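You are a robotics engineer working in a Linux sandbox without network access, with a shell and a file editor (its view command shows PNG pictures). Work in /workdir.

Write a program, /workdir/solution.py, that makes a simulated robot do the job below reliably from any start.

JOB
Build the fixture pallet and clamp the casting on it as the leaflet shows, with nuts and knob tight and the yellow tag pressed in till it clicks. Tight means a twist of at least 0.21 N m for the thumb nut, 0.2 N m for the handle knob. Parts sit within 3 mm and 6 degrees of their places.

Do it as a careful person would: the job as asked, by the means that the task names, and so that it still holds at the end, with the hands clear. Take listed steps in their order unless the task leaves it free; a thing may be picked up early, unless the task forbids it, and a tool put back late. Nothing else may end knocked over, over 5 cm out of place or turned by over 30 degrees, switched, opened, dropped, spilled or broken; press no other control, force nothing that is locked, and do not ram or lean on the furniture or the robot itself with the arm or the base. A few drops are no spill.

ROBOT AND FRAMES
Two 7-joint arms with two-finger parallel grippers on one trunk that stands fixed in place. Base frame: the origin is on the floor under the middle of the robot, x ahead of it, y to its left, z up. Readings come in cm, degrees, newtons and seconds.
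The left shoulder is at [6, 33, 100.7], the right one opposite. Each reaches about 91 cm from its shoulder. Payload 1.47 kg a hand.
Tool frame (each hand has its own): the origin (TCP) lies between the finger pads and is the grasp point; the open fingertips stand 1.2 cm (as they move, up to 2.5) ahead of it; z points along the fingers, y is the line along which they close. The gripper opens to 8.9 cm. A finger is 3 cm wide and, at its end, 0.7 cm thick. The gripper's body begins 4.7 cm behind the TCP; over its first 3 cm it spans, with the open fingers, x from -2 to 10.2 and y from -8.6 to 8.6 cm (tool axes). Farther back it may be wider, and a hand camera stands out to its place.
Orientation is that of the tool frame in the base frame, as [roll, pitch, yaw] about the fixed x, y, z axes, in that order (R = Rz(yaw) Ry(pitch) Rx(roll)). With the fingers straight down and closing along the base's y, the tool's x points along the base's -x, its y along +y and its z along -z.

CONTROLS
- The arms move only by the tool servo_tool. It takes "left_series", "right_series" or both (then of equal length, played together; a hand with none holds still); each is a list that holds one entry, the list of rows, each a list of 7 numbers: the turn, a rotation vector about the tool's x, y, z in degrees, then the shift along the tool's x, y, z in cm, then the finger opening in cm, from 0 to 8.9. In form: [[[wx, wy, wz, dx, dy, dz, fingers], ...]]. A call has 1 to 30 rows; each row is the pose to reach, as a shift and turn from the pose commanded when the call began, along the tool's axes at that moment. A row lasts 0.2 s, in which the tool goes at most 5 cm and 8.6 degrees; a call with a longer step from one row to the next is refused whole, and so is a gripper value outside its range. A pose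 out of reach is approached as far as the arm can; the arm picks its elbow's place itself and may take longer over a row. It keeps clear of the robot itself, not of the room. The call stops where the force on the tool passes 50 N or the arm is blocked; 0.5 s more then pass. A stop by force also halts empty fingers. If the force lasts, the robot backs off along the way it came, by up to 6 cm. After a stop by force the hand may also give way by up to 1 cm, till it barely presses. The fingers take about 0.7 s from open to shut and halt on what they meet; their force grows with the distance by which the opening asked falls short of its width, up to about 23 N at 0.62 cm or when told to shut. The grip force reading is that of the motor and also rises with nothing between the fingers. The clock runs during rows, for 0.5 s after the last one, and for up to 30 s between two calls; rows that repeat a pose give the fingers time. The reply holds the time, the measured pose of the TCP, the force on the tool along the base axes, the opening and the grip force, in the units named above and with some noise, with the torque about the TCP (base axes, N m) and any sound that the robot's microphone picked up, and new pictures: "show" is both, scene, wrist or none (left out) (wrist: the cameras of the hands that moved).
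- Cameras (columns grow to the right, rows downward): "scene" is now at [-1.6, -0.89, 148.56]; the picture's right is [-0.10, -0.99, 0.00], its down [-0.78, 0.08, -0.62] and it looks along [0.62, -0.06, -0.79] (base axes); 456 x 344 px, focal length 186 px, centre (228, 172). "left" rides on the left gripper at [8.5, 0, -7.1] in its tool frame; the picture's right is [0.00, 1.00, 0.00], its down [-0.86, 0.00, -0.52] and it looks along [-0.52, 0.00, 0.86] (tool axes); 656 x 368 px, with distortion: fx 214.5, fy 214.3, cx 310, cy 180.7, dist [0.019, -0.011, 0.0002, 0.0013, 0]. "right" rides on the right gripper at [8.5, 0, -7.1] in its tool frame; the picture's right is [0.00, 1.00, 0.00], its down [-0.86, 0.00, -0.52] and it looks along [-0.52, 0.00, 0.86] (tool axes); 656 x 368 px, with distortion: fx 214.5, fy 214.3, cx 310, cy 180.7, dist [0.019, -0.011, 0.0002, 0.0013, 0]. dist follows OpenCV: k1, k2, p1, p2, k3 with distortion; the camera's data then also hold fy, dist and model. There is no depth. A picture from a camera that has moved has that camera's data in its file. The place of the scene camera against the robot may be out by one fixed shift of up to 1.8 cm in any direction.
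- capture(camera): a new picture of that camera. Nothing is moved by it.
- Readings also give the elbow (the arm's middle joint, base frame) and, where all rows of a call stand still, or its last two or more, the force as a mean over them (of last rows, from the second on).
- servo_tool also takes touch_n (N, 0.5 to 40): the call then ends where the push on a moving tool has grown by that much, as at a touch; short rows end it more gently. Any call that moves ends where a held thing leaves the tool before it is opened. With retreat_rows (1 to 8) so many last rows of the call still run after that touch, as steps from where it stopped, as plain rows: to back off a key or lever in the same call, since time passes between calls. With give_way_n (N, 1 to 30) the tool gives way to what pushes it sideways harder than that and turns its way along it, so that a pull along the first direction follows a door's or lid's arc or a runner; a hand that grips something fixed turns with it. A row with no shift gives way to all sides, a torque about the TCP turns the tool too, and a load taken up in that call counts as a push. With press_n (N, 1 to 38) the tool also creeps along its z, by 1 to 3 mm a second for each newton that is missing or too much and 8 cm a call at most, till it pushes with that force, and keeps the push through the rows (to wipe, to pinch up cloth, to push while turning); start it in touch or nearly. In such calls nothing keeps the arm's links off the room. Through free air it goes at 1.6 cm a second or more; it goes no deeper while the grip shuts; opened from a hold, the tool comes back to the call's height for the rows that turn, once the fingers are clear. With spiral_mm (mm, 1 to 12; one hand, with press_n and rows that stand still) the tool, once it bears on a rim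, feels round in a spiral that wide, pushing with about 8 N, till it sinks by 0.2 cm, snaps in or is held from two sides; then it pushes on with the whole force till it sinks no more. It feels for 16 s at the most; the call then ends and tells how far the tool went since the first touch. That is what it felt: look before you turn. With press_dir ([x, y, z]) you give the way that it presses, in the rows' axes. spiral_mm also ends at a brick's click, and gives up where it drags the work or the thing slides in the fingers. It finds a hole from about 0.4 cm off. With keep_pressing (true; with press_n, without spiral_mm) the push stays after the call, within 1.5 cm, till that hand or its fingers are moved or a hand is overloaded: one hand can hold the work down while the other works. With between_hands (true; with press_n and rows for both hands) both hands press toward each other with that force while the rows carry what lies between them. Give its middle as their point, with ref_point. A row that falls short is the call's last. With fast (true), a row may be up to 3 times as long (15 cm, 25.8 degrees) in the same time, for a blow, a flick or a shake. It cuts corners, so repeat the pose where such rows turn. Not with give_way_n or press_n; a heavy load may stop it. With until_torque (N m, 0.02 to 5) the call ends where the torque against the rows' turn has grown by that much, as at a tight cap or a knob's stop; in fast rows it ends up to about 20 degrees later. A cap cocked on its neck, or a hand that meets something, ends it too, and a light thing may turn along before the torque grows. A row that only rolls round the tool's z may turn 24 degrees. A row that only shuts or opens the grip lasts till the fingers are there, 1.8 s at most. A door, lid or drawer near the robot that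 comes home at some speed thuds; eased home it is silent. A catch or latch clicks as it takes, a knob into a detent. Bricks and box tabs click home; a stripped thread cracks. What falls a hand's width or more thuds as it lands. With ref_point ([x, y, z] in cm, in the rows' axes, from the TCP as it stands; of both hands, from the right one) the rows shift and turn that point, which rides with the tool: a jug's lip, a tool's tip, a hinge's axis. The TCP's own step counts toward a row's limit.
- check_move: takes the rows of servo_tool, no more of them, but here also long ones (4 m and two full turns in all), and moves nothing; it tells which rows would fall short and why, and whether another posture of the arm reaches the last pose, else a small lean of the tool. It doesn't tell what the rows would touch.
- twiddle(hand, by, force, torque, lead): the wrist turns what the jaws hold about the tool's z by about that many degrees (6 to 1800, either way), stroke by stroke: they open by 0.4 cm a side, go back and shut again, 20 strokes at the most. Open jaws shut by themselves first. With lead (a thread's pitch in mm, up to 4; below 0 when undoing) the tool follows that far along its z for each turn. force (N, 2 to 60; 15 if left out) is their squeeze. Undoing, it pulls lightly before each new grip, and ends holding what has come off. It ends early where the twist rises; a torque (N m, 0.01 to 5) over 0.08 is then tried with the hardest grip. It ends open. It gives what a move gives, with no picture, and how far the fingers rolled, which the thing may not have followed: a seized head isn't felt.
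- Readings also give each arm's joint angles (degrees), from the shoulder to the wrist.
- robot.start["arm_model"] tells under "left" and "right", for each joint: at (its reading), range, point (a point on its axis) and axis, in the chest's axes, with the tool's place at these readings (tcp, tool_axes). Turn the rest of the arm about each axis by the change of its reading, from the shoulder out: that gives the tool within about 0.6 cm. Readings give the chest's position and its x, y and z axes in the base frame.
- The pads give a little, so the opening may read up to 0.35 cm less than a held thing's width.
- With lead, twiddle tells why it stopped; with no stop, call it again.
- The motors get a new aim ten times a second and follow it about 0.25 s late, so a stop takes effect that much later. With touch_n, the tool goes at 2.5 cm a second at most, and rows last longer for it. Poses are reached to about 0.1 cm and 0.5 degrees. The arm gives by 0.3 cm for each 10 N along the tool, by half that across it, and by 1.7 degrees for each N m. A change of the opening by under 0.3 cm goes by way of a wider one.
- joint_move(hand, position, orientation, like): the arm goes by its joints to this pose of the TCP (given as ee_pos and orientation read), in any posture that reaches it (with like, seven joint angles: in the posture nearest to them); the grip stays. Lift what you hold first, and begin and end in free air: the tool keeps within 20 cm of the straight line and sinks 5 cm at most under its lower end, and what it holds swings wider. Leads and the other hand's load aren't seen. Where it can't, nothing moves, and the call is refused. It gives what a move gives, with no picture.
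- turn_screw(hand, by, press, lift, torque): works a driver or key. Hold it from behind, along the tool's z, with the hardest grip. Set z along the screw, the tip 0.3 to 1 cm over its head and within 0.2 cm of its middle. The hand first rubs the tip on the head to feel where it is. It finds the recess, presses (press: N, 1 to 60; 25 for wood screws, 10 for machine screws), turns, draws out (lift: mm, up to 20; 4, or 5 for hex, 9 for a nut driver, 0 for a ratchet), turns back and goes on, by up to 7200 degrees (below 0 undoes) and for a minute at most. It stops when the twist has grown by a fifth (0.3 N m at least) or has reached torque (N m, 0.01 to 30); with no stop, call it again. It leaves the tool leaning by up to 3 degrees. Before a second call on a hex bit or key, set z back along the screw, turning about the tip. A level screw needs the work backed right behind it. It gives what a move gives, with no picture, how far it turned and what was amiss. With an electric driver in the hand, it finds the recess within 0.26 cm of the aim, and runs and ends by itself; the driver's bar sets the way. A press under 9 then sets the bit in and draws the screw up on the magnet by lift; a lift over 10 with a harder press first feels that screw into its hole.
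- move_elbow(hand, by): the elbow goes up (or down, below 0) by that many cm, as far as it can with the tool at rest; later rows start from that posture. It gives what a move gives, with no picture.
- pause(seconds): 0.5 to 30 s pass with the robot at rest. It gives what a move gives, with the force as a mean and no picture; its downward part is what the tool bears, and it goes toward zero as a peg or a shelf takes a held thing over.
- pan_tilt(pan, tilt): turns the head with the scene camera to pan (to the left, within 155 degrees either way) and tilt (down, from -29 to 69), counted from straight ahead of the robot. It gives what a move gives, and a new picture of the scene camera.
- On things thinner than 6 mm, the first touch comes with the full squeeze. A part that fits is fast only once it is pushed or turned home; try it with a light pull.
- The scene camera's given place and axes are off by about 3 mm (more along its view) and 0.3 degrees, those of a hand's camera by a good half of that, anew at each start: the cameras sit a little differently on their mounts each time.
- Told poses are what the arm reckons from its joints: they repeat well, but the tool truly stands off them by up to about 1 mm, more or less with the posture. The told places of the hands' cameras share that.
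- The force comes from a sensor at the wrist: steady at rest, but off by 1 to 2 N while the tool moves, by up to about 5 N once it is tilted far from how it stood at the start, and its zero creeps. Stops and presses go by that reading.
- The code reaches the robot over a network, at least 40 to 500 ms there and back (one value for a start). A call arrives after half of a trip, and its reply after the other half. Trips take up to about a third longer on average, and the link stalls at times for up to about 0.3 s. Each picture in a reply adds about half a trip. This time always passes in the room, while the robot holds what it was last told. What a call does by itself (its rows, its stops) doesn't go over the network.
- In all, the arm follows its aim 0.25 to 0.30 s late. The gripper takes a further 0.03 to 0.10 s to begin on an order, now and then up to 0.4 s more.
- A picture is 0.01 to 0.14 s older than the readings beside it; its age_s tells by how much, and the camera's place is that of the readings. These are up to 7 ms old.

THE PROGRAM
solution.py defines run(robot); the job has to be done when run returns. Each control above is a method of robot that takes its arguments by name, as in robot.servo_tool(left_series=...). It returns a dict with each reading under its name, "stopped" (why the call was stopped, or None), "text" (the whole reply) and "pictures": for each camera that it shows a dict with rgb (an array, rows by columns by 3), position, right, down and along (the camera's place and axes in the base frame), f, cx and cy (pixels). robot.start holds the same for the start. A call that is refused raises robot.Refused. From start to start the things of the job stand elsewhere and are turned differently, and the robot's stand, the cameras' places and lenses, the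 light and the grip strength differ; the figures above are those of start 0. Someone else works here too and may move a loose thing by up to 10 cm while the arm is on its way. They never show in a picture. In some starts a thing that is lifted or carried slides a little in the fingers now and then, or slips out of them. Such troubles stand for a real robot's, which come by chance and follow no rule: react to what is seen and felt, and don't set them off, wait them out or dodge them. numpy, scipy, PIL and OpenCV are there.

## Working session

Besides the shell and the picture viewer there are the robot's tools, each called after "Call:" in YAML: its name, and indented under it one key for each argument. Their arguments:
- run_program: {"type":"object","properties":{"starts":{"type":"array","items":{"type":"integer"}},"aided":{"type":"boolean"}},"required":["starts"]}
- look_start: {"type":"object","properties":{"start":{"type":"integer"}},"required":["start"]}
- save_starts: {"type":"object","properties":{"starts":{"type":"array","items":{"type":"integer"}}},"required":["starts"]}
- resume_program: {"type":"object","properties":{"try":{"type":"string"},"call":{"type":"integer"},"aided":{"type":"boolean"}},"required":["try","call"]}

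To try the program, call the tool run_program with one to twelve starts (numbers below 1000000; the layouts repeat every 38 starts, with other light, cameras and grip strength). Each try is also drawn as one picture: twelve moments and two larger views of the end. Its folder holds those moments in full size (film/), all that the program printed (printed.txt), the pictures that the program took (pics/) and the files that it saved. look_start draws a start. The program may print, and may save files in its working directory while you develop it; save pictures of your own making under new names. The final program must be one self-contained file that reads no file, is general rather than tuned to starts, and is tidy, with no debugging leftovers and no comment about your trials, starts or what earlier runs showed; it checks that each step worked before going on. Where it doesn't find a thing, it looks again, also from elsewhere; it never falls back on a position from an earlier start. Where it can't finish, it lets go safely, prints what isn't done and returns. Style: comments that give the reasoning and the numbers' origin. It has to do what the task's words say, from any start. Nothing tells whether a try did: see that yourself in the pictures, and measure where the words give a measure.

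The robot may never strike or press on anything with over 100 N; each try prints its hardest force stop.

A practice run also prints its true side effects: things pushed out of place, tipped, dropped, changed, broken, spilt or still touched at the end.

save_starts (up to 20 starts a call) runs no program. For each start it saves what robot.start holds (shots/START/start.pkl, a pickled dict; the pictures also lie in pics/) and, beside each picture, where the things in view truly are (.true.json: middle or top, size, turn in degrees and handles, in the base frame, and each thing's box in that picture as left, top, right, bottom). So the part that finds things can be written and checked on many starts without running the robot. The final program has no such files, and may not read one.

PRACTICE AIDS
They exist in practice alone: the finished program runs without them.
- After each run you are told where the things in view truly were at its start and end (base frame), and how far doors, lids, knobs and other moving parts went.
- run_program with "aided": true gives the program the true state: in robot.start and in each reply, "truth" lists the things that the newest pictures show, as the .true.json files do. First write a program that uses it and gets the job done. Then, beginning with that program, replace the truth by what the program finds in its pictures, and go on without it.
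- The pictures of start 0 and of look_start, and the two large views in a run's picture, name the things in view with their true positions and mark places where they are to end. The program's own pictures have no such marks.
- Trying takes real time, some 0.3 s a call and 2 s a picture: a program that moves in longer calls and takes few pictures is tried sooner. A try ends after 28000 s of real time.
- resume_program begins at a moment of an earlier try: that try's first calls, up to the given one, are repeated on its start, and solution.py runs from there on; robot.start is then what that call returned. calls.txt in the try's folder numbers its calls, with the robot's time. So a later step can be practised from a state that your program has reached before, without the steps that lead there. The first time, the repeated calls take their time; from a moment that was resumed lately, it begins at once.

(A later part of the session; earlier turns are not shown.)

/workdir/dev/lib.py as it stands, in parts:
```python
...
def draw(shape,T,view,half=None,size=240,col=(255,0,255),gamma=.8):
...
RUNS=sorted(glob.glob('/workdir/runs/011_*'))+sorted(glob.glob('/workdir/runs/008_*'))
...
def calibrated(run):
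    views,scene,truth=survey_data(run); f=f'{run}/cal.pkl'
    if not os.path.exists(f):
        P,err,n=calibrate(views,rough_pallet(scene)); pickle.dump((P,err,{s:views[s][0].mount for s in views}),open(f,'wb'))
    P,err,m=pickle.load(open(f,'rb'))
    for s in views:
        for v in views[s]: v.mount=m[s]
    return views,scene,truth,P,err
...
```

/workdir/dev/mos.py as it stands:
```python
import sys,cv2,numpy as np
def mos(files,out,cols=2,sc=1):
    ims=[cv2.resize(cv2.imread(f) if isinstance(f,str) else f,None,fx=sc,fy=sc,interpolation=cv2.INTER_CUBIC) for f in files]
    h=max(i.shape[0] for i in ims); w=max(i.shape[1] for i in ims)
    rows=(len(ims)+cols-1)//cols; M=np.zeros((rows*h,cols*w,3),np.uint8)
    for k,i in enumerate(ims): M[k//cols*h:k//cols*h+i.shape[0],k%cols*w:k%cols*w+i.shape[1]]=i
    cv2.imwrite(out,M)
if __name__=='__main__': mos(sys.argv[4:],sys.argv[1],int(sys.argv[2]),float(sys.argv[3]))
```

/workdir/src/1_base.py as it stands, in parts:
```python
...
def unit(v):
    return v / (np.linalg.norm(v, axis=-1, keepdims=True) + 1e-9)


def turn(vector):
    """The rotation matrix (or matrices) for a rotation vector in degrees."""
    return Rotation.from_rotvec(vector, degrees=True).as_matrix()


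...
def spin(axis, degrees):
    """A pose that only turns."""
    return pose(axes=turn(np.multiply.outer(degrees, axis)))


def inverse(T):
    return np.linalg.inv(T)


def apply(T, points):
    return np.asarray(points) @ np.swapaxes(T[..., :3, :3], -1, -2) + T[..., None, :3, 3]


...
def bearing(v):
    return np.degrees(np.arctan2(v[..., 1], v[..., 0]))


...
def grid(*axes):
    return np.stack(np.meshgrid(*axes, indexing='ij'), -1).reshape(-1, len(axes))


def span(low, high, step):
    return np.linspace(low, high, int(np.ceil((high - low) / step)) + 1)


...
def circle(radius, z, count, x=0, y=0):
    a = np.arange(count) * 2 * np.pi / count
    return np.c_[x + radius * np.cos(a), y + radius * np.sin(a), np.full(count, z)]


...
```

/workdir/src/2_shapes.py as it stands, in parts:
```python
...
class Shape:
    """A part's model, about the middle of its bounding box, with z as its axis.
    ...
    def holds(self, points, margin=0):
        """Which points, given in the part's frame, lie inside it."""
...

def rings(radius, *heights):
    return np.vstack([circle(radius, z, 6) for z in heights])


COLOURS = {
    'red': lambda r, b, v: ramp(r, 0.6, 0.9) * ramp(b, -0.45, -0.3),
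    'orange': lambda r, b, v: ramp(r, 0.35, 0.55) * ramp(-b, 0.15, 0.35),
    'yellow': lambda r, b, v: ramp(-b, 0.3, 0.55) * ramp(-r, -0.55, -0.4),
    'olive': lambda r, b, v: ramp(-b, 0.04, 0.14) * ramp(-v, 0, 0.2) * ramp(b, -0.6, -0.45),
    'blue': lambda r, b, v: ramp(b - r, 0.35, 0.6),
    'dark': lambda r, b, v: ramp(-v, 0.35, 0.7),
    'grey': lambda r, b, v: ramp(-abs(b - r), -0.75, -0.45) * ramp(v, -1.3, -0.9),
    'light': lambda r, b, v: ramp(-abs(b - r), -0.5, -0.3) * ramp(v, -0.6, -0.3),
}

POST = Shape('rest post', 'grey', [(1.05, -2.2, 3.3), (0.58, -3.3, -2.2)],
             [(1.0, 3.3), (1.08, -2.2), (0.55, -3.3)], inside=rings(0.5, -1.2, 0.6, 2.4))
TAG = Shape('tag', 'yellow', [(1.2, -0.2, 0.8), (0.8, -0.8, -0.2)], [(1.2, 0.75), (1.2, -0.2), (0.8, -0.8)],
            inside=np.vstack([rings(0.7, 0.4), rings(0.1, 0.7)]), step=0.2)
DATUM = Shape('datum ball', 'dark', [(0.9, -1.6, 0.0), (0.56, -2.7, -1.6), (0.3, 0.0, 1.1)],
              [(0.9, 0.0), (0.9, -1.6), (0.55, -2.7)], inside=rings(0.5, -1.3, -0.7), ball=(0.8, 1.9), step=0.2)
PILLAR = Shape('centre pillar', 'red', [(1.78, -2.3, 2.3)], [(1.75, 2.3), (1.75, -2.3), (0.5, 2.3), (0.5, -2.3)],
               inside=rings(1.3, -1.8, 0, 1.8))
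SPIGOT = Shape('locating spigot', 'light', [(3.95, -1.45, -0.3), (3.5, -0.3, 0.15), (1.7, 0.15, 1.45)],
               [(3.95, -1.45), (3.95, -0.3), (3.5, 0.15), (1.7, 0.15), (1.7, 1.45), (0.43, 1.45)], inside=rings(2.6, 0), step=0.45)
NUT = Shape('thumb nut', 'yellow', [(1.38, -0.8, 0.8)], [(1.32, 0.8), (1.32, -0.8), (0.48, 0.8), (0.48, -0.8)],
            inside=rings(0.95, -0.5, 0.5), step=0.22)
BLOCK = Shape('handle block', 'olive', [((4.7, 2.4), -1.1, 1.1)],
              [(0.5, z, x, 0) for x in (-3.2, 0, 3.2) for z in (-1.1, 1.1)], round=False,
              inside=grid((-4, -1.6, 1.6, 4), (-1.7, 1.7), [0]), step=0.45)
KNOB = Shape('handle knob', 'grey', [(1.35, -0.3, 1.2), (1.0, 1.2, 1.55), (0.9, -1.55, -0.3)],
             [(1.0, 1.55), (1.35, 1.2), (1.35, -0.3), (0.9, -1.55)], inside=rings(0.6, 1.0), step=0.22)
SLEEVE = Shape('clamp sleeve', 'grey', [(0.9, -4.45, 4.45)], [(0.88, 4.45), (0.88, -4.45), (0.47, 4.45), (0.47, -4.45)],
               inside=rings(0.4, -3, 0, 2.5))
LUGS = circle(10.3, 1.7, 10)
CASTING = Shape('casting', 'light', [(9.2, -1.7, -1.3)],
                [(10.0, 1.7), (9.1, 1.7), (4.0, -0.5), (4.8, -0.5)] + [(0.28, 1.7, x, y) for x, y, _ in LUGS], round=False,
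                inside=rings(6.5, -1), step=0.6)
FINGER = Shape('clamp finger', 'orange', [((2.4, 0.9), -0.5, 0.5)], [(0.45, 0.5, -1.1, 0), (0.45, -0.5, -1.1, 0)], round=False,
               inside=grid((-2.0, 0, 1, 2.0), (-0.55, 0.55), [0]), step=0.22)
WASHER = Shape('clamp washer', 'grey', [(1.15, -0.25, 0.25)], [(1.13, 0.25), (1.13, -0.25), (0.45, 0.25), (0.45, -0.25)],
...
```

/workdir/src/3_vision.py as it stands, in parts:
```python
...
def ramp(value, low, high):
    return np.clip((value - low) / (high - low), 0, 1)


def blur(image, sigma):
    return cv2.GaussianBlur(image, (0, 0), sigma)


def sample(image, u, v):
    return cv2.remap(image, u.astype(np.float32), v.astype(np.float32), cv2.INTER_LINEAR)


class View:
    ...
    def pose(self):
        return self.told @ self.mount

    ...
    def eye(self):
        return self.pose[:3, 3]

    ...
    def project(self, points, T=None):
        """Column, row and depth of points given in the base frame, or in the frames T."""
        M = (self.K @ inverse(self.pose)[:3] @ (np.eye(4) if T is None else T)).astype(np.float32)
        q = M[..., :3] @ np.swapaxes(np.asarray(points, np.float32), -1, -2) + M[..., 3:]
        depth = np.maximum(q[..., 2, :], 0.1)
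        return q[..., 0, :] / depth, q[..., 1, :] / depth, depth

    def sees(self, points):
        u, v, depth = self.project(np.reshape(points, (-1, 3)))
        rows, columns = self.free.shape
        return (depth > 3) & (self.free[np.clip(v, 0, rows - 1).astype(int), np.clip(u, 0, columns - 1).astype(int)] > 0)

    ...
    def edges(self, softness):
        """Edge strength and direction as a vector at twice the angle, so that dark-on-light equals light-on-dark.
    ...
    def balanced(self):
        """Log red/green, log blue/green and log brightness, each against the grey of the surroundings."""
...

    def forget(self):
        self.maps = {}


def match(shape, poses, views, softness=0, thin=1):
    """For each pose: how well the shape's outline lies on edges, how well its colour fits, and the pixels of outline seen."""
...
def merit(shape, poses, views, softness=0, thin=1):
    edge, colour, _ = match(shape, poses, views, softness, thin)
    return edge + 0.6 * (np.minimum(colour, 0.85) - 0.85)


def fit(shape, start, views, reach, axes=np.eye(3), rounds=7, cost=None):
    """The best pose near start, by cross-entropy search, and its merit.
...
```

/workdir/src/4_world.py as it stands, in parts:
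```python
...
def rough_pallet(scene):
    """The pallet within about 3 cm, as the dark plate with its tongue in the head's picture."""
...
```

View /workdir/pics/a.png

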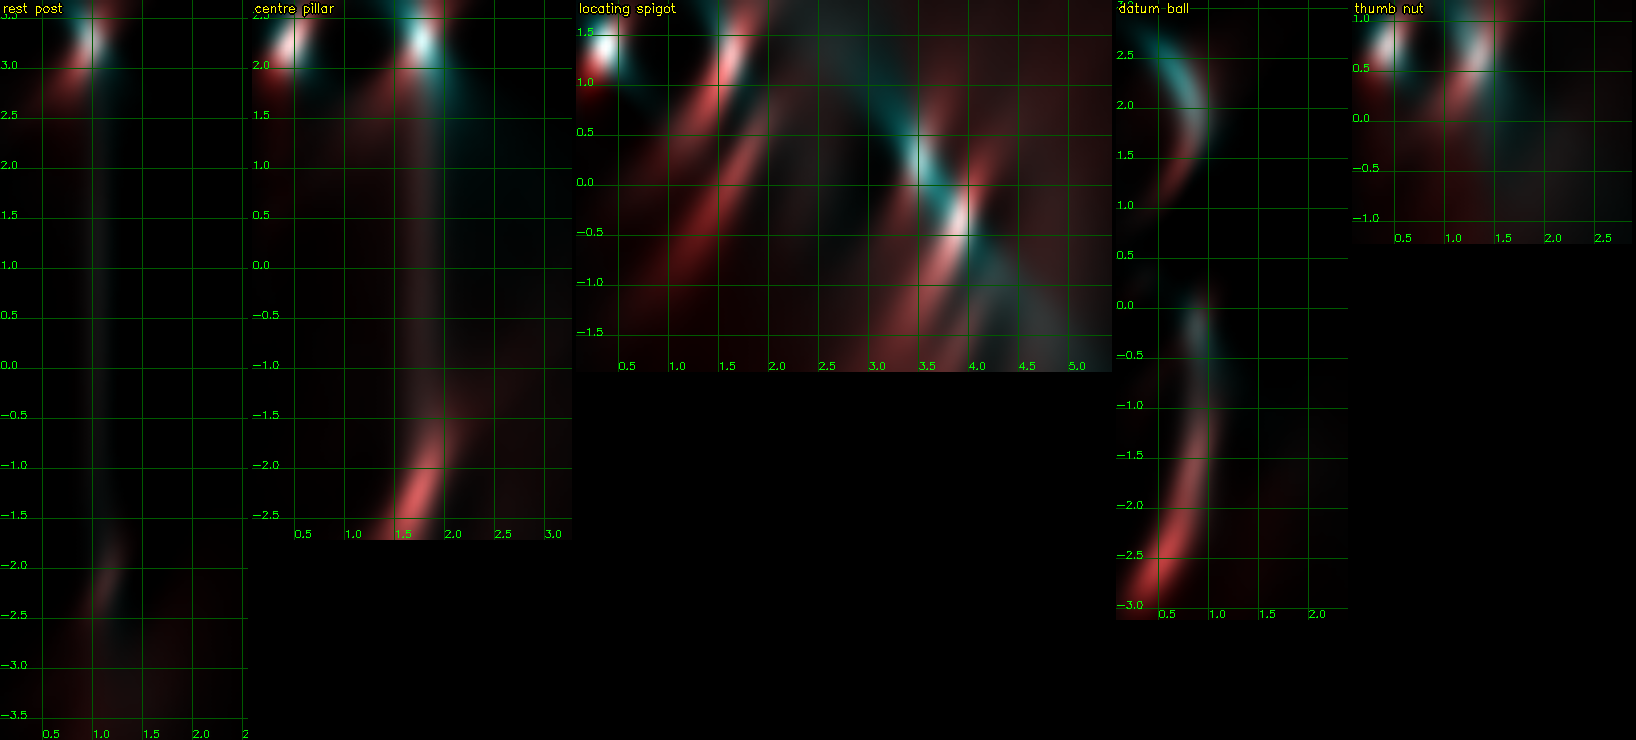

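```bash
cd /workdir; cat >> dev/lib.py <<'E'
def plane_pic(views,T,w,h,s):
    """median picture of the rectangle +-w/2 (x, rows) by +-h/2 (y, columns) in frame T"""
    a=-(np.arange(int(w*s))+.5)/s+w/2; b=-(np.arange(int(h*s))+.5)/s+h/2
    P=apply(T,grid(a,b,[0])); st=[]
    for v in views:
        u,w_,d=v.project(P); u=u.reshape(len(a),-1); w_=w_.reshape(len(a),-1)
        im=sample(v.rgb,u,w_).astype(np.float32); ok=(sample(v.free*255,u,w_)>250)&(d.reshape(len(a),-1)>3); im[~ok]=np.nan; st.append(im)
    import warnings; warnings.simplefilter('ignore')
    return np.nan_to_num(np.nanmedian(st,0))[:,:,::-1].astype(np.uint8).copy()
def ticks(im,w,h,s,st=5):
    for x in np.arange(-100,100,st):
        r=int((w/2-x)*s); c=int((h/2-x)*s)
        cv2.line(im,(0,r),(im.shape[1],r),(0,200,0)); cv2.putText(im,str(x),(0,r-1),0,.4,(255,0,255))
        cv2.line(im,(c,0),(c,im.shape[0]),(0,200,0)); cv2.putText(im,str(x),(c,10),0,.4,(255,0,255))
    return im
E
cat > dev/t5.py <<'E'
from lib import *
ims=[]
for n in (12,24,3):
    views,scene,truth,P,err=calibrated(f'runs/011_start{n}'); V=views['left']+views['right']
    ims.append(ticks(plane_pic(V,P@pose([0,-30,75.6-77.2]),44,40,16),44,40,16))
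for n in (12,24,3):
    views,scene,truth,P,err=calibrated(f'runs/011_start{n}'); V=views['left']+views['right']
    ims.append(ticks(plane_pic(V+[scene],P@pose([0,0,74-77.2]),90,140,4.5),90,140,4.5,10))
mos(ims,'pics/a.png',3)
E
time python3 dev/t5.py
```

```text
real	0m10.250s
user	0m10.654s
sys	0m2.031s
```

View /workdir/pics/a.png

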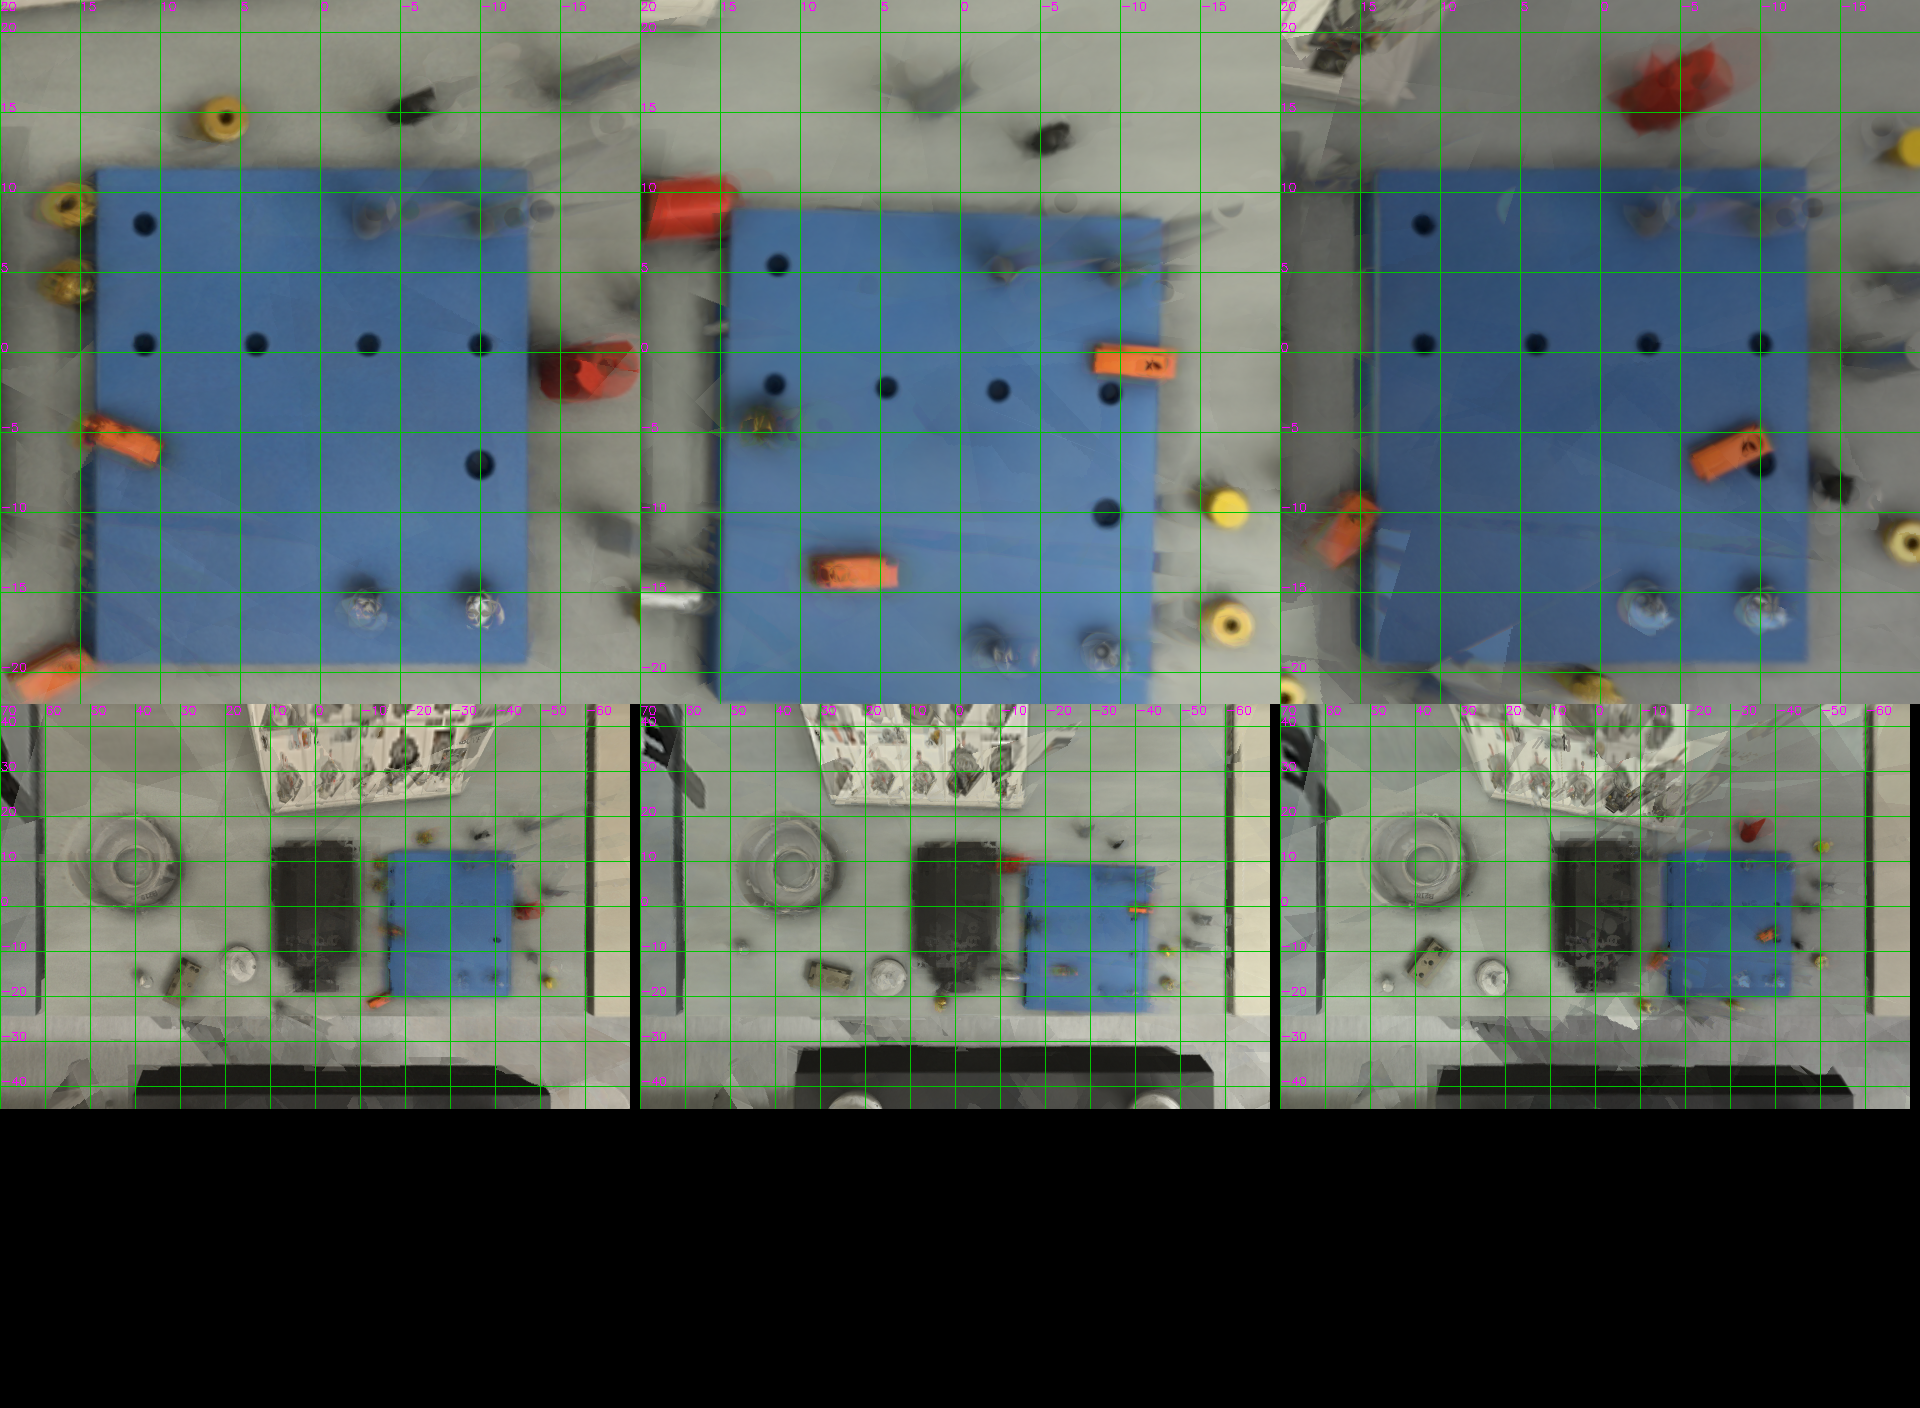

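```bash
cd /workdir; cat > dev/t6.py <<'E'
from lib import *
from scipy.optimize import minimize
ims=[]
for n,g in ((12,(22.8,-11,6)),(24,(22.5,6,-1)),(3,(20.5,3.5,-10))):
    views,scene,truth,P,err=calibrated(f'runs/011_start{n}'); V=views['left']+views['right']
    mk=lambda v: P@pose([v[0],v[1],-3.2],turn(Z*v[2]))@spin(Y,v[3]-90)@pose([15,0,0])
    pts=grid(np.arange(-13,13,.25),np.arange(-19,19,.25),[0])
    def cost(v):
        Q=apply(mk([v[0],g[1],v[1],v[2]]),pts); A=[]
        for w in V:
            ok=w.sees(Q)
            if ok.sum()<2000: continue
            u,b,_=w.project(Q); a=sample(w.balanced()[...,2].copy(),u.reshape(104,-1),b.reshape(104,-1)); a=(a-blur(a,6)).ravel(); a[~ok]=np.nan; A.append(a)
        return np.nanmean(np.nanvar(A,0)[np.isfinite(A).sum(0)>1])
    import warnings; warnings.simplefilter('ignore')
    r=minimize(cost,[g[0],g[2],30],method='Nelder-Mead',options=dict(initial_simplex=np.array([g[0],g[2],30])+np.vstack([np.zeros(3),np.diag([.7,2,3])]),maxfev=120)); print(r.x,r.fun)
    T=mk([r.x[0],g[1],r.x[1],r.x[2]]); im=plane_pic(V,T,40,52,12); im2=plane_pic([scene],T,40,52,12)
    ims.append(np.vstack([ticks(im,40,52,12),ticks(im2,40,52,12)]))
mos(ims,'pics/a.png',3)
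E
time python3 dev/t6.py
```

```text
[22.8  6.  30. ] nan
[21.65 -1.26 29.09] 0.0022052600979804993
[ 19.74 -11.34  30.22] 0.0074602775275707245
real	0m11.200s
user	0m11.618s
sys	0m1.307s
```

View /workdir/pics/a.png

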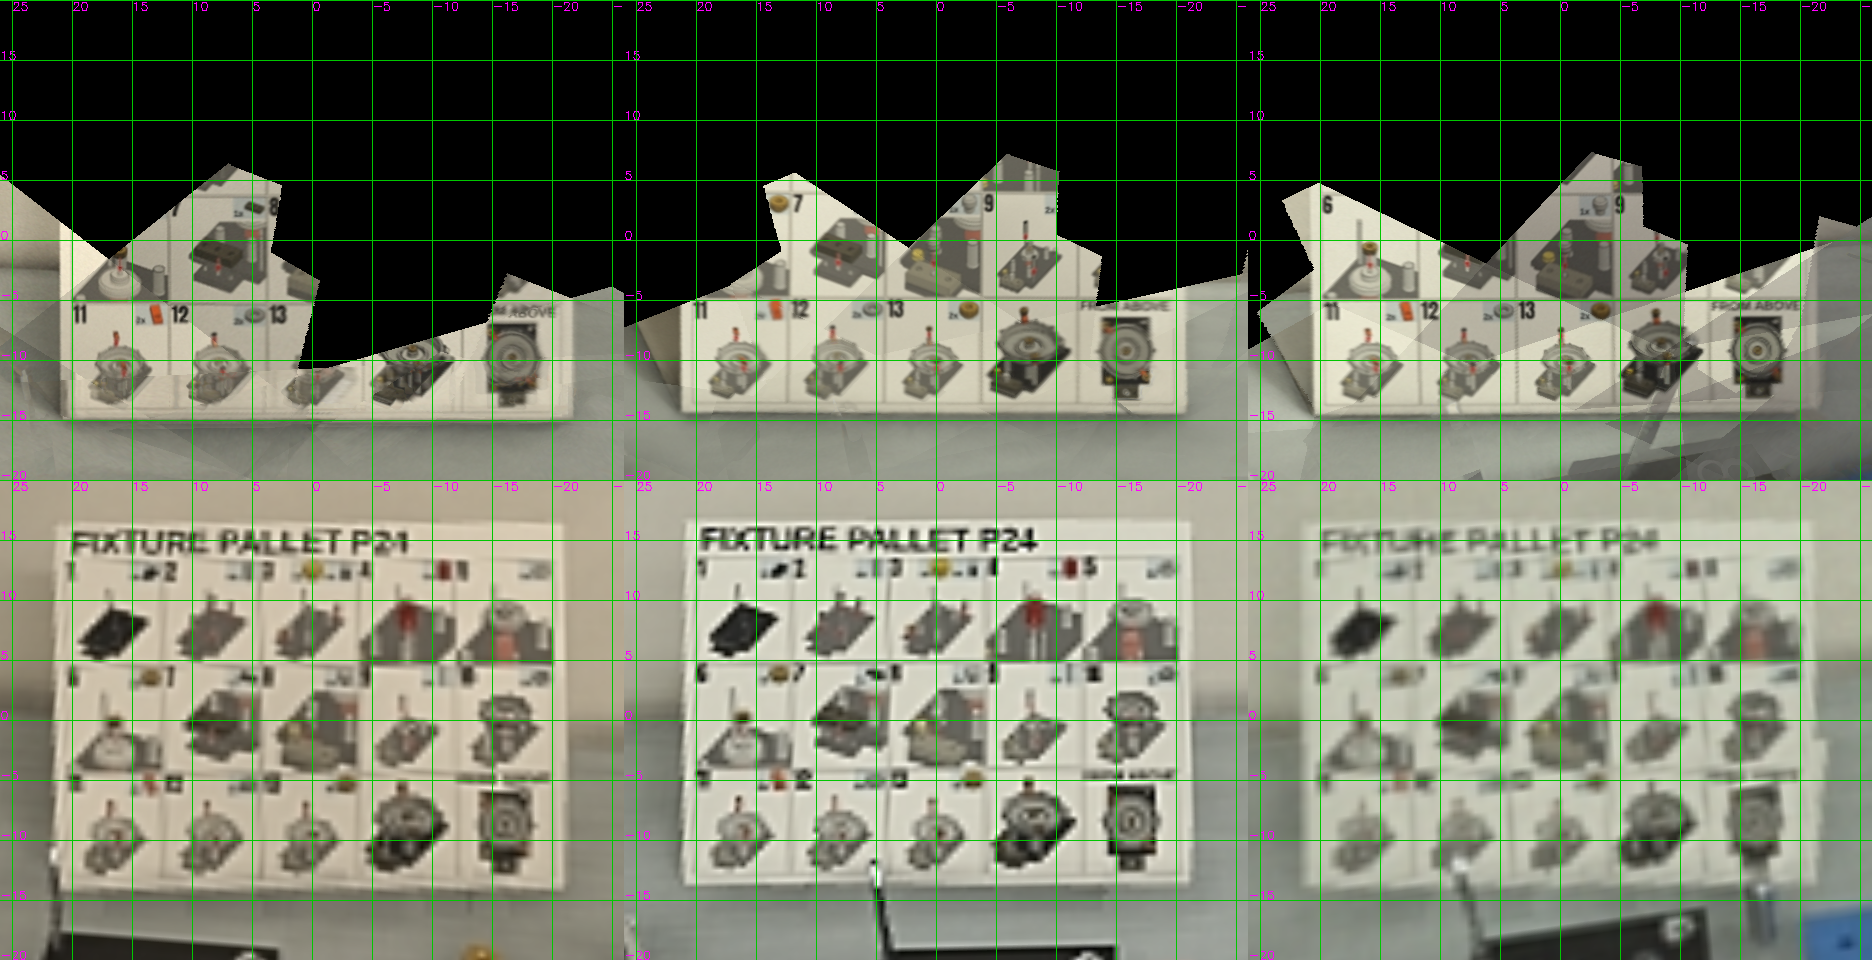

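```bash
cd /workdir; python3 - <<'E'
s=open('src/2_shapes.py').read()
a=s.index('def rings')
s=s[:a]+'''def rings(radius, *heights):
    return np.vstack([circle(radius, z, 6) for z in heights])


# Colours by log red/green, log blue/green and log brightness against the table. The bounds are wide,
# since cast and exposure differ from picture to picture.
COLOURS = {
    'red': lambda r, b, v: ramp(r, 0.5, 0.8) * ramp(b, -0.5, -0.35),
    'orange': lambda r, b, v: ramp(r, 0.3, 0.5) * ramp(-b, 0.15, 0.3),
    'yellow': lambda r, b, v: ramp(-b, 0.2, 0.4) * ramp(-r, -0.45, -0.3),
    'olive': lambda r, b, v: ramp(-b, 0.02, 0.09) * ramp(-v, -0.15, 0.05) * ramp(b, -0.45, -0.3),
    'blue': lambda r, b, v: ramp(b - r, 0.3, 0.55),
    'dark': lambda r, b, v: ramp(-v, 0.35, 0.7),
    'steel': lambda r, b, v: ramp(r - b, -0.8, -0.5) * ramp(b - r, -0.6, -0.35) * ramp(v, -1.2, -0.85),
    'light': lambda r, b, v: ramp(-abs(b - r), -0.45, -0.25) * ramp(v, -0.6, -0.3),
}

# Sizes as measured with the hand cameras and the finger gap.
POST = Shape('rest post', 'steel', [(1.05, -2.2, 3.3), (0.58, -3.3, -2.2)],
             [(1.0, 3.28), (1.12, -2.15), (0.55, -3.3)], rings(0.5, -1.2, 0.6, 2.4))
TAG = Shape('tag', 'yellow', [(1.2, -0.2, 0.8), (0.8, -0.8, -0.2)], [(1.2, 0.75), (1.2, -0.2), (0.8, -0.8)],
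            np.vstack([rings(0.7, 0.4), rings(0.1, 0.7)]), step=0.2)
DATUM = Shape('datum ball', 'dark', [(0.9, -1.6, -0.1), (0.56, -2.7, -1.6), (0.3, -0.1, 1.0)],
              [(0.88, -0.1), (0.88, -1.6), (0.55, -2.68)], rings(0.45, -1.5, -0.9), ball=(0.87, 1.82), step=0.2)
PILLAR = Shape('centre pillar', 'red', [(1.78, -2.3, 2.3)],
               [(r, z) for r in (1.77, 0.46) for z in (-2.28, 2.28)], rings(1.3, -1.8, 0, 1.8))
SPIGOT = Shape('locating spigot', 'light', [(3.95, -1.45, -0.3), (3.5, -0.3, 0.2), (1.7, 0.2, 1.45)],
               [(3.95, -1.45), (3.93, -0.32), (3.5, 0.2), (1.7, 0.2), (1.62, 1.42), (0.37, 1.42), (0.4, -1.45)],
               rings(2.6, 0), step=0.45)
NUT = Shape('thumb nut', 'yellow', [(1.38, -0.8, 0.8)],
            [(r, s * z) for r, z in ((1.35, 0.7), (0.43, 0.76)) for s in (-1, 1)], rings(0.95, -0.4, 0.4), step=0.22)
BLOCK = Shape('handle block', 'olive', [((4.7, 2.4), -1.1, 1.1)],
              [(0.48, z, x, 0) for x in (-3.2, 0, 3.2) for z in (-1.08, 1.08)],
              grid((-4, -1.6, 1.6, 4), (-1.6, 1.6), [0.5]), round=False, step=0.45)
KNOB = Shape('handle knob', 'steel', [(1.35, -0.3, 1.2), (1.0, 1.2, 1.55), (0.9, -1.55, -0.3)],
             [(1.0, 1.55), (1.35, 1.2), (1.35, -0.3), (0.9, -1.55)], rings(0.6, 1.0), step=0.22)
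SLEEVE = Shape('clamp sleeve', 'steel', [(0.9, -4.45, 4.45)],
               [(r, z) for r in (0.89, 0.47) for z in (-4.43, 4.43)], rings(0.4, -3, 0, 2.5))
LUGS = circle(10.3, 1.7, 10)
CASTING = Shape('casting', 'light', [(9.2, -1.7, -1.3)],
                [(10.0, 1.7), (9.1, 1.7), (4.0, -0.5), (4.8, -0.5)] + [(0.28, 1.7, x, y) for x, y, _ in LUGS],
                rings(6.5, -1), round=False, step=0.6)
FINGER = Shape('clamp finger', 'orange', [((2.4, 0.9), -0.5, 0.5)], [(0.45, z, -1.1, 0) for z in (-0.5, 0.5)],
               grid((-2.0, 0, 1, 2.0), (-0.5, 0.5), [0]), round=False, step=0.22)
WASHER = Shape('clamp washer', 'steel', [(1.15, -0.25, 0.25)],
               [(r, z) for r in (1.13, 0.45) for z in (-0.25, 0.25)], rings(0.8, 0), step=0.2)

RACK_HOLES = np.array([[12, 10.5], [4.5, 10.5], [4.5, 3.5], [4.5, -3.5], [4.5, -10.5], [-3, -10.5]])
RACK_PINS = grid((-11.5, 12), (-3.5, -10.5))
RACK = Shape('rack', 'blue', [((15.5, 13.5), -0.8, 0.8)], [(0.72, 0.8, x, y) for x, y in RACK_HOLES],
             grid(span(-14, 14, 4), span(-12, 12, 4), [0.8]), round=False, step=1.0)
LEAFLET = Shape('leaflet', 'light', [((15, 21), -0.05, 0.05)], [],
                grid((-14.5, -4.8, 13), span(-20.5, 20.5, 4), [0]), round=False, step=1.5)

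'''
open('src/2_shapes.py','w').write(s)
E
cat > src/5_find.py <<'E'

# ---------------------------------------------------------------- the table and what lies on it

# The studs in the pallet's frame: x, y and the height of the tip over the plate.
CENTRE_STUD, HANDLE_STUD = np.array([0, 0, 8.45]), np.array([-15.2, 0, 2.75])
CLAMP_STUDS = np.array([[9.5, 7.55, 11.55], [-9.5, -7.55, 11.55]])
DOWELS = np.array([[-15.2, 3.2, 0.9], [-15.2, -3.2, 0.9]])
TONGUE = -0.3           # the top of the pallet's tongue against the plate
CELL = 0.2              # of the height map

UPRIGHT, LYING, ON_SIDE, INVERTED = np.eye(3), turn(Y * 90), turn(X * 90), turn(X * 180)
# How each part can rest: its axes, and the turn about the vertical after which it looks the same (0: any turn).
RESTS = {
    POST: [(UPRIGHT, 0), (LYING, 360), (INVERTED, 0)],
    TAG: [(UPRIGHT, 0), (INVERTED, 0), (LYING, 360)],
    DATUM: [(UPRIGHT, 0), (LYING, 360)],
    PILLAR: [(UPRIGHT, 0), (LYING, 180)],
    SPIGOT: [(UPRIGHT, 0), (INVERTED, 0)],
    NUT: [(UPRIGHT, 0), (LYING, 180)],
    BLOCK: [(UPRIGHT, 180), (ON_SIDE, 180)],
    KNOB: [(UPRIGHT, 0), (INVERTED, 0), (LYING, 360)],
    SLEEVE: [(UPRIGHT, 0), (LYING, 180)],
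    CASTING: [(UPRIGHT, 36)],
    FINGER: [(UPRIGHT, 360), (ON_SIDE, 360)],
    WASHER: [(UPRIGHT, 0)],
}


class Thing:
    def __init__(self, shape, T=None, merit=0.0):
        self.shape, self.pose, self.merit, self.placed = shape, T, merit, False
        self.views = []

    @property
    def place(self):
        return self.pose[:3, 3]


class World:
    """What is known of the table: the pallet, the rack, the leaflet and the parts."""

    def __init__(self, pallet):
        self.pallet, self.rack, self.leaflet, self.things = pallet, None, None, []

    def on_pallet(self, point):
        return apply(self.pallet, [point])[0]

    def on_table(self, points, margin=0):
        """The table runs from 24.5 before the pallet's middle and 60 to either side; the leaflet closes it off."""
        x, y, _ = np.moveaxis(apply(inverse(self.pallet), points), -1, 0)
        inside = (x > margin - 24.5) & (x < 32) & (abs(y) < 60 - margin)
        if self.leaflet is not None:
            q = apply(inverse(self.leaflet), points)
            inside &= (q[..., 2] > margin) | (abs(q[..., 1]) > 21 + margin)
        return inside

    def floor(self, points):
        """The height of the table, rack or pallet under points."""
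        x, y, _ = np.moveaxis(apply(inverse(self.pallet), points), -1, 0)
        height = np.where((abs(x) < 12.5) & (abs(y) < 8.75), PLATE,
                          np.where((abs(x + 15) < 2.7) & (abs(y) < 4.6), PLATE + TONGUE, TABLE))
        if self.rack is not None:
            q = apply(inverse(self.rack), points)
            height = np.where((abs(q[..., 0]) < 15.5) & (abs(q[..., 1]) < 13.5), TABLE + 1.6, height)
        return height

    def gap(self, shape, poses):
        """How far the part hangs over what is under it (below 0: sinks in). Stems and washers may be in the rack."""
        points = apply(poses, shape.surface[::2] * (0.9, 0.9, 1))
        gap = (points[..., 2] - self.floor(points)).min(-1)
        if self.rack is not None:
            local = apply(inverse(self.rack), poses[:, :3, 3])[:, None, :2]
            upright = poses[:, 2, 2] > 0.97
            if shape in (POST, TAG, DATUM):
                gap += (shape.solids[0][1] - shape.low) * (upright & (np.linalg.norm(local - RACK_HOLES, axis=2).min(1) < 0.6))
            if shape is WASHER:     # the pins have a collar 0.8 high
                gap -= 0.8 * (np.linalg.norm(local - RACK_PINS, axis=2).min(1) < 0.6)
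        return gap

    def settled(self, shape, poses):
        return pose(poses[:, :3, 3] - np.outer(self.gap(shape, poses), Z), poses[:, :3, :3])

    def find_rack(self, views):
        places = grid(span(-25, 25, 2), span(-55, 55, 2), [TABLE + 0.8 - PLATE])
        poses = self.pallet @ pose(places)
        start = poses[match(RACK, poses, views, 3, 4)[1].argmax()]
        start, _ = fit(RACK, start, views, (2, 2, 0, 0, 0, 5))
        self.rack, score = fit(RACK, start, views, (0.4, 0.4, 0, 0, 0, 1.5))
        if score < 0.25:
            self.rack = None
        return self.rack is not None

    def find_leaflet(self, views, scene):
        """It stands behind the pallet, leaning back by 30 degrees; the head sees all of it, the hands its foot."""
        sheet = spin(Y, -60) @ pose((15.5, 0, 0))
        starts = grid(span(12, 34, 1), span(-36, 36, 1.5), span(-20, 20, 4))
        poses = self.pallet @ pose(np.c_[starts[:, :2], np.full(len(starts), TABLE - PLATE)],
                                   turn(np.outer(starts[:, 2], Z))) @ sheet
        best = poses[np.argsort(-merit(LEAFLET, poses, [scene], 1.5, 2))[:200]]
        start = best[merit(LEAFLET, best, views + [scene], 3, 2).argmax()]
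        self.leaflet, score = fit(LEAFLET, start, views + [scene], (1, 1.2, 0, 0, 0, 3), rounds=9)
        return score

    def studs(self):
        return apply(self.pallet, np.vstack([CENTRE_STUD, HANDLE_STUD, CLAMP_STUDS, DOWELS]))

    def heights(self, without=()):
        """A map of the top of everything; cell (i, j) lies at x = i CELL, y = j CELL - 100."""
        top = np.full((int(130 / CELL), int(200 / CELL)), TABLE, np.float32)

        def cover(points, height):
            outline = cv2.convexHull(np.round((points[:, 1::-1] + (100, 0)) / CELL).astype(np.int32))
            x, y, w, h = cv2.boundingRect(outline)
            patch = top[max(y, 0):y + h, max(x, 0):x + w]
            mask = np.zeros(patch.shape, np.uint8)
            if mask.size:
                cv2.fillConvexPoly(mask, outline - np.int32([max(x, 0), max(y, 0)]), 1)
                patch[mask > 0] = np.maximum(patch[mask > 0], height)

        cover(apply(self.pallet, grid((-12.5, 12.5), (-8.75, 8.75), [0])), PLATE)
        cover(apply(self.pallet, grid((-17.7, 0), (-4.6, 4.6), [0])), PLATE + TONGUE)
        cover(apply(self.pallet, grid((-18.5, 15), (-10, 10), [0])), TABLE + 1.8)      # the rail under it
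        for x, y, z in self.studs():
            cover(circle(0.4, 0, 8, x, y), z)
        if self.rack is not None:
            cover(apply(self.rack, grid((-15.5, 15.5), (-13.5, 13.5), [0])), TABLE + 1.6)
            for x, y in RACK_PINS:
                cover(apply(self.rack, circle(0.4, 0, 8, x, y)), TABLE + (2.9 if x < 0 else 5.0))
        if self.leaflet is not None:
            for up in span(-15, 15, 1.0):       # in strips, with 0.5 to spare and the stand behind
                strip = apply(self.leaflet, grid([up], (-21.5, 21.5), [0.5]))
                cover(np.vstack([strip, strip + 12 * unit(self.leaflet[:3, 0] * (1, 1, 0))]), strip[0, 2] + 0.9)
        for thing in self.things:
            if thing.pose is None or thing in without:
                continue
            if thing.shape is CASTING:
                for a in range(0, 360, 6):
                    cover(apply(thing.pose @ spin(Z, a), grid((9.0, 10.1), (-0.6, 0.6), [1.7])), thing.place[2] + 1.7)
                for x, y, _ in LUGS:
                    cover(apply(thing.pose, circle(0.65, 1.7, 8, x, y)), thing.place[2] + 1.7)
                cover(apply(thing.pose, circle(9.1, 0, 40)), thing.place[2] - 0.4)
                continue
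            for size, low, high in thing.shape.solids + ([(0.87, 1, 2.7)] if thing.shape.ball else []):
                points = apply(thing.pose, grid((-size[0], size[0]), (-size[1], size[1]), (low, high)) if np.ndim(size)
                               else np.vstack([circle(size, low, 16), circle(size, high, 16)]))
                cover(points, points[:, 2].max())
        return top

    def taken(self, places, radius, others):
        """Which places lie so near another part or a stud that no part of this radius could be there."""
        taken = np.zeros(len(places), bool)
        for other in others:
            local = apply(inverse(other.pose), places)
            if other.shape is CASTING:      # something may have fallen into it, but not into its wall
                taken |= (abs(np.hypot(local[:, 0], local[:, 1]) - 9.8) < 1 + radius) & (local[:, 2] > -3)
            else:
                taken |= other.shape.holds(local, radius)
        return taken | (np.linalg.norm(places[:, None, :2] - self.studs()[:4, :2], axis=2).min(1) < 0.4 + radius)

    def refine(self, shape, start, views, slack=0.4, leaning=False):
        """Fits a part near start: resting as it is there or, if leaning, in any attitude that touches the floor."""
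        views = nearest(views, start[:3, 3])
        if not views:
            return start, -1.0
        swing = np.degrees(slack / shape.radius) * 1.2
        if leaning:
            return fit(shape, start, views, (slack, slack, slack, swing, swing, 0 if shape.round else swing),
                       start[:3, :3], rounds=10, cost=lambda T: 0.4 * np.maximum(abs(self.gap(shape, T)) - 0.15, 0))
        still = shape.round and abs(start[2, 2]) > 0.99
        for _ in range(2):      # once more if it turns out to stand on something else
            T, score = fit(shape, start, views, (slack, slack, 0, 0, 0, 0 if still else swing))
            start = self.settled(shape, T[None])[0]
            if abs(start[2, 3] - T[2, 3]) < 0.1:
                break
        return T, score

    def search(self, shape, views, others, near=None, radius=14, rests=None, count=6):
        """Candidates for a part, best first, from a sweep over every way it can rest at every free place."""
        step = 0.6 if shape.radius < 4 or shape.colour == 'steel' else 1.0
        places = apply(self.pallet, grid(span(-25, 32, step), span(-60, 60, step), [TABLE - PLATE]))
        places = places[self.on_table(places) & (near is None or np.linalg.norm(places[:, :2] - near[:2], axis=1) < radius)]
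        places[:, 2] = self.floor(places)
        found = []
        for axes, period in rests or RESTS[shape]:
            lift = -(shape.surface @ axes.T)[:, 2].min()
            middles = places + Z * lift
            if shape is WASHER and self.rack is not None:
                middles = np.vstack([middles, apply(self.rack, np.c_[RACK_PINS[:2], [1.85] * 2])])
            if shape is POST and axes is UPRIGHT and self.rack is not None:
                middles = np.vstack([middles, apply(self.rack, np.c_[RACK_HOLES, [3.0] * 6])])
            middles = middles[~self.taken(middles, min(0.6, shape.radius / 2), others)]
            middles = middles[promising(shape, middles, views, 1500 if period else 5000)]
            yaws = turn(np.outer(np.arange(0, period or 1, min(20, 50 / shape.radius)), Z)) @ axes
            poses = pose(middles[:, None], yaws).reshape(-1, 4, 4)
            if not len(poses):
                continue
            score = merit(shape, poses, views, 3, 4)
            poses = poses[np.argsort(-score)[:400]]
            poses = poses[np.argsort(-merit(shape, poses, views, 1.5, 2))]
            for _ in range(count):
                if len(poses):
                    found.append(Thing(shape, *self.refine(shape, poses[0], views)))
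                    poses = poses[np.linalg.norm(poses[:, :2, 3] - poses[0, :2, 3], axis=1) > 1.2]
        return sorted(found, key=lambda thing: -thing.merit)


def nearest(views, place, count=4):
    return sorted((v for v in views if v.sees(place)[0]), key=lambda v: np.linalg.norm(v.eye - place))[:count]


def promising(shape, middles, views, count):
    """Indices of the middles that are worth a closer look: of the part's colour, with edges round about."""
    sums = np.zeros((3, len(middles)))
    for view in views:
        shown = np.flatnonzero(view.sees(middles))
        if len(shown):
            u, v, _ = view.project(middles[shown])
            sums[:, shown] += sample(view.around(shape.colour), u[None], v[None])[0].T
    colour, busy = sums[:2] / (sums[2] + 0.01)
    if shape.radius > 4.2 and shape.colour == 'light':
        return np.flatnonzero(sums[2] > 0.5)
    order = np.argsort(-busy * colour)[:count]
    return order[colour[order] > 0.2]

E
python3 - <<'E'
s=open('/workdir/src/3_vision.py').read()
s=s.replace('''    def forget(self):''','''    def around(self, name):
        """The share of a colour and the density of edges round each pixel, and whether it is free."""
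        if ('around', name) not in self.maps:
            busy = blur(np.linalg.norm(self.edges(1.5)[..., :2], axis=2) ** 2, 6)
            self.maps['around', name] = np.dstack([blur(self.colour(name)[..., 0], 3), busy, self.free]).astype(np.float32)
        return self.maps['around', name]

    def forget(self):''')
open('/workdir/src/3_vision.py','w').write(s)
E
cat > dev/t7.py <<'E'
from lib import *
ims=[]
for run in RUNS:
    views,scene,truth,P,err=calibrated(run); V=views['left']+views['right']
    scene.told[:3,3]+=P[:3,3]-rough_pallet(scene)[:3,3]
    W=World(P); t=time.time(); W.find_rack(V); t1=time.time(); sc=W.find_leaflet(V,scene)
    Q=inverse(P)@W.rack; L=inverse(P)@W.leaflet
    print(run[-11:],Q[:3,3],bearing(Q[:3,0]).round(1),merit(RACK,W.rack[None],V),(L[:3,3]-15.5*L[:3,0]),bearing(L[:3,0]).round(1),round(sc,2),round(t1-t,1),round(time.time()-t1,1))
    pickle.dump((W.rack,W.leaflet),open(run+'/fix.pkl','wb'))
    ims.append(draw(LEAFLET,W.leaflet,scene,size=240))
mos(ims,'pics/a.png',8)
E
time python3 dev/t7.py
```

```text
/011_start1 [ -4.03 -29.5   -2.4 ] -0.0 [0.87] [21.87 -1.22 -3.2 ] 3.4 1.12 1.3 0.6
011_start11 [ -0.82 -29.19  -2.4 ] 0.7 [0.88] [23.12 -6.47 -3.2 ] -1.4 0.9 1.2 0.5
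011_start12 [ -4.02 -29.55  -2.4 ] -0.0 [0.86] [ 22.16 -11.22  -3.2 ] 5.9 0.91 1.0 0.5
011_start21 [ -3.98 -29.56  -2.4 ] 0.1 [0.82] [22.5  -2.58 -3.2 ] -3.1 0.82 1.2 0.5
011_start22 [ -3.93 -29.51  -2.4 ] 0.0 [0.73] [22.11 -6.04 -3.2 ] -3.4 0.78 1.2 0.5
011_start24 [ -6.81 -28.82  -2.4 ] -1.5 [0.86] [21.78  6.13 -3.2 ] -1.5 0.91 1.2 0.5
/011_start3 [ -4.   -29.52  -2.4 ] 0.1 [0.85] [19.72  2.99 -3.2 ] -10.8 1.09 1.2 0.5
011_start33 [ -4.02 -29.52  -2.4 ] 0.0 [0.76] [21.78  1.86 -3.2 ] 2.4 0.89 1.1 0.5
/011_start4 [ -4.07 -29.53  -2.4 ] -0.1 [0.7] [21.02  4.95 -3.2 ] -6.6 0.76 1.2 0.6
/011_start6 [ -3.94 -29.5   -2.4 ] 0.0 [0.91] [22.97 -4.64 -3.2 ] -3.2 1.02 1.3 0.6
/011_start8 [ -4.02 -29.51  -2.4 ] -0.0 [0.88] [22.84  8.5  -3.2 ] 2.8 0.92 1.3 0.6
/011_start9 [ -3.98 -29.5   -2.4 ] -0.0 [0.81] [22.64 -0.94 -3.2 ] 1.2 0.88 1.2 0.5
/008_start0 [ -3.99 -29.5   -2.4 ] 0.1 [0.9] [22.49 -0.24 -3.2 ] 4.6 1.19 1.2 0.4
008_start23 [ -4.03 -29.49  -2.4 ] 0.0 [0.96] [21.09  1.09 -3.2 ] 0.3 1.13 0.9 0.4
008_start32 [ -3.99 -29.5   -2.4 ] 0.0 [0.78] [19.36  2.68 -3.2 ] -2.0 0.99 0.9 0.4
/008_start5 [ -4.13 -29.51  -2.4 ] -0.1 [0.84] [19.28  1.92 -3.2 ] 7.2 1.0 1.2 0.5
real	0m38.659s
user	0m39.009s
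sys	0m0.652s
```

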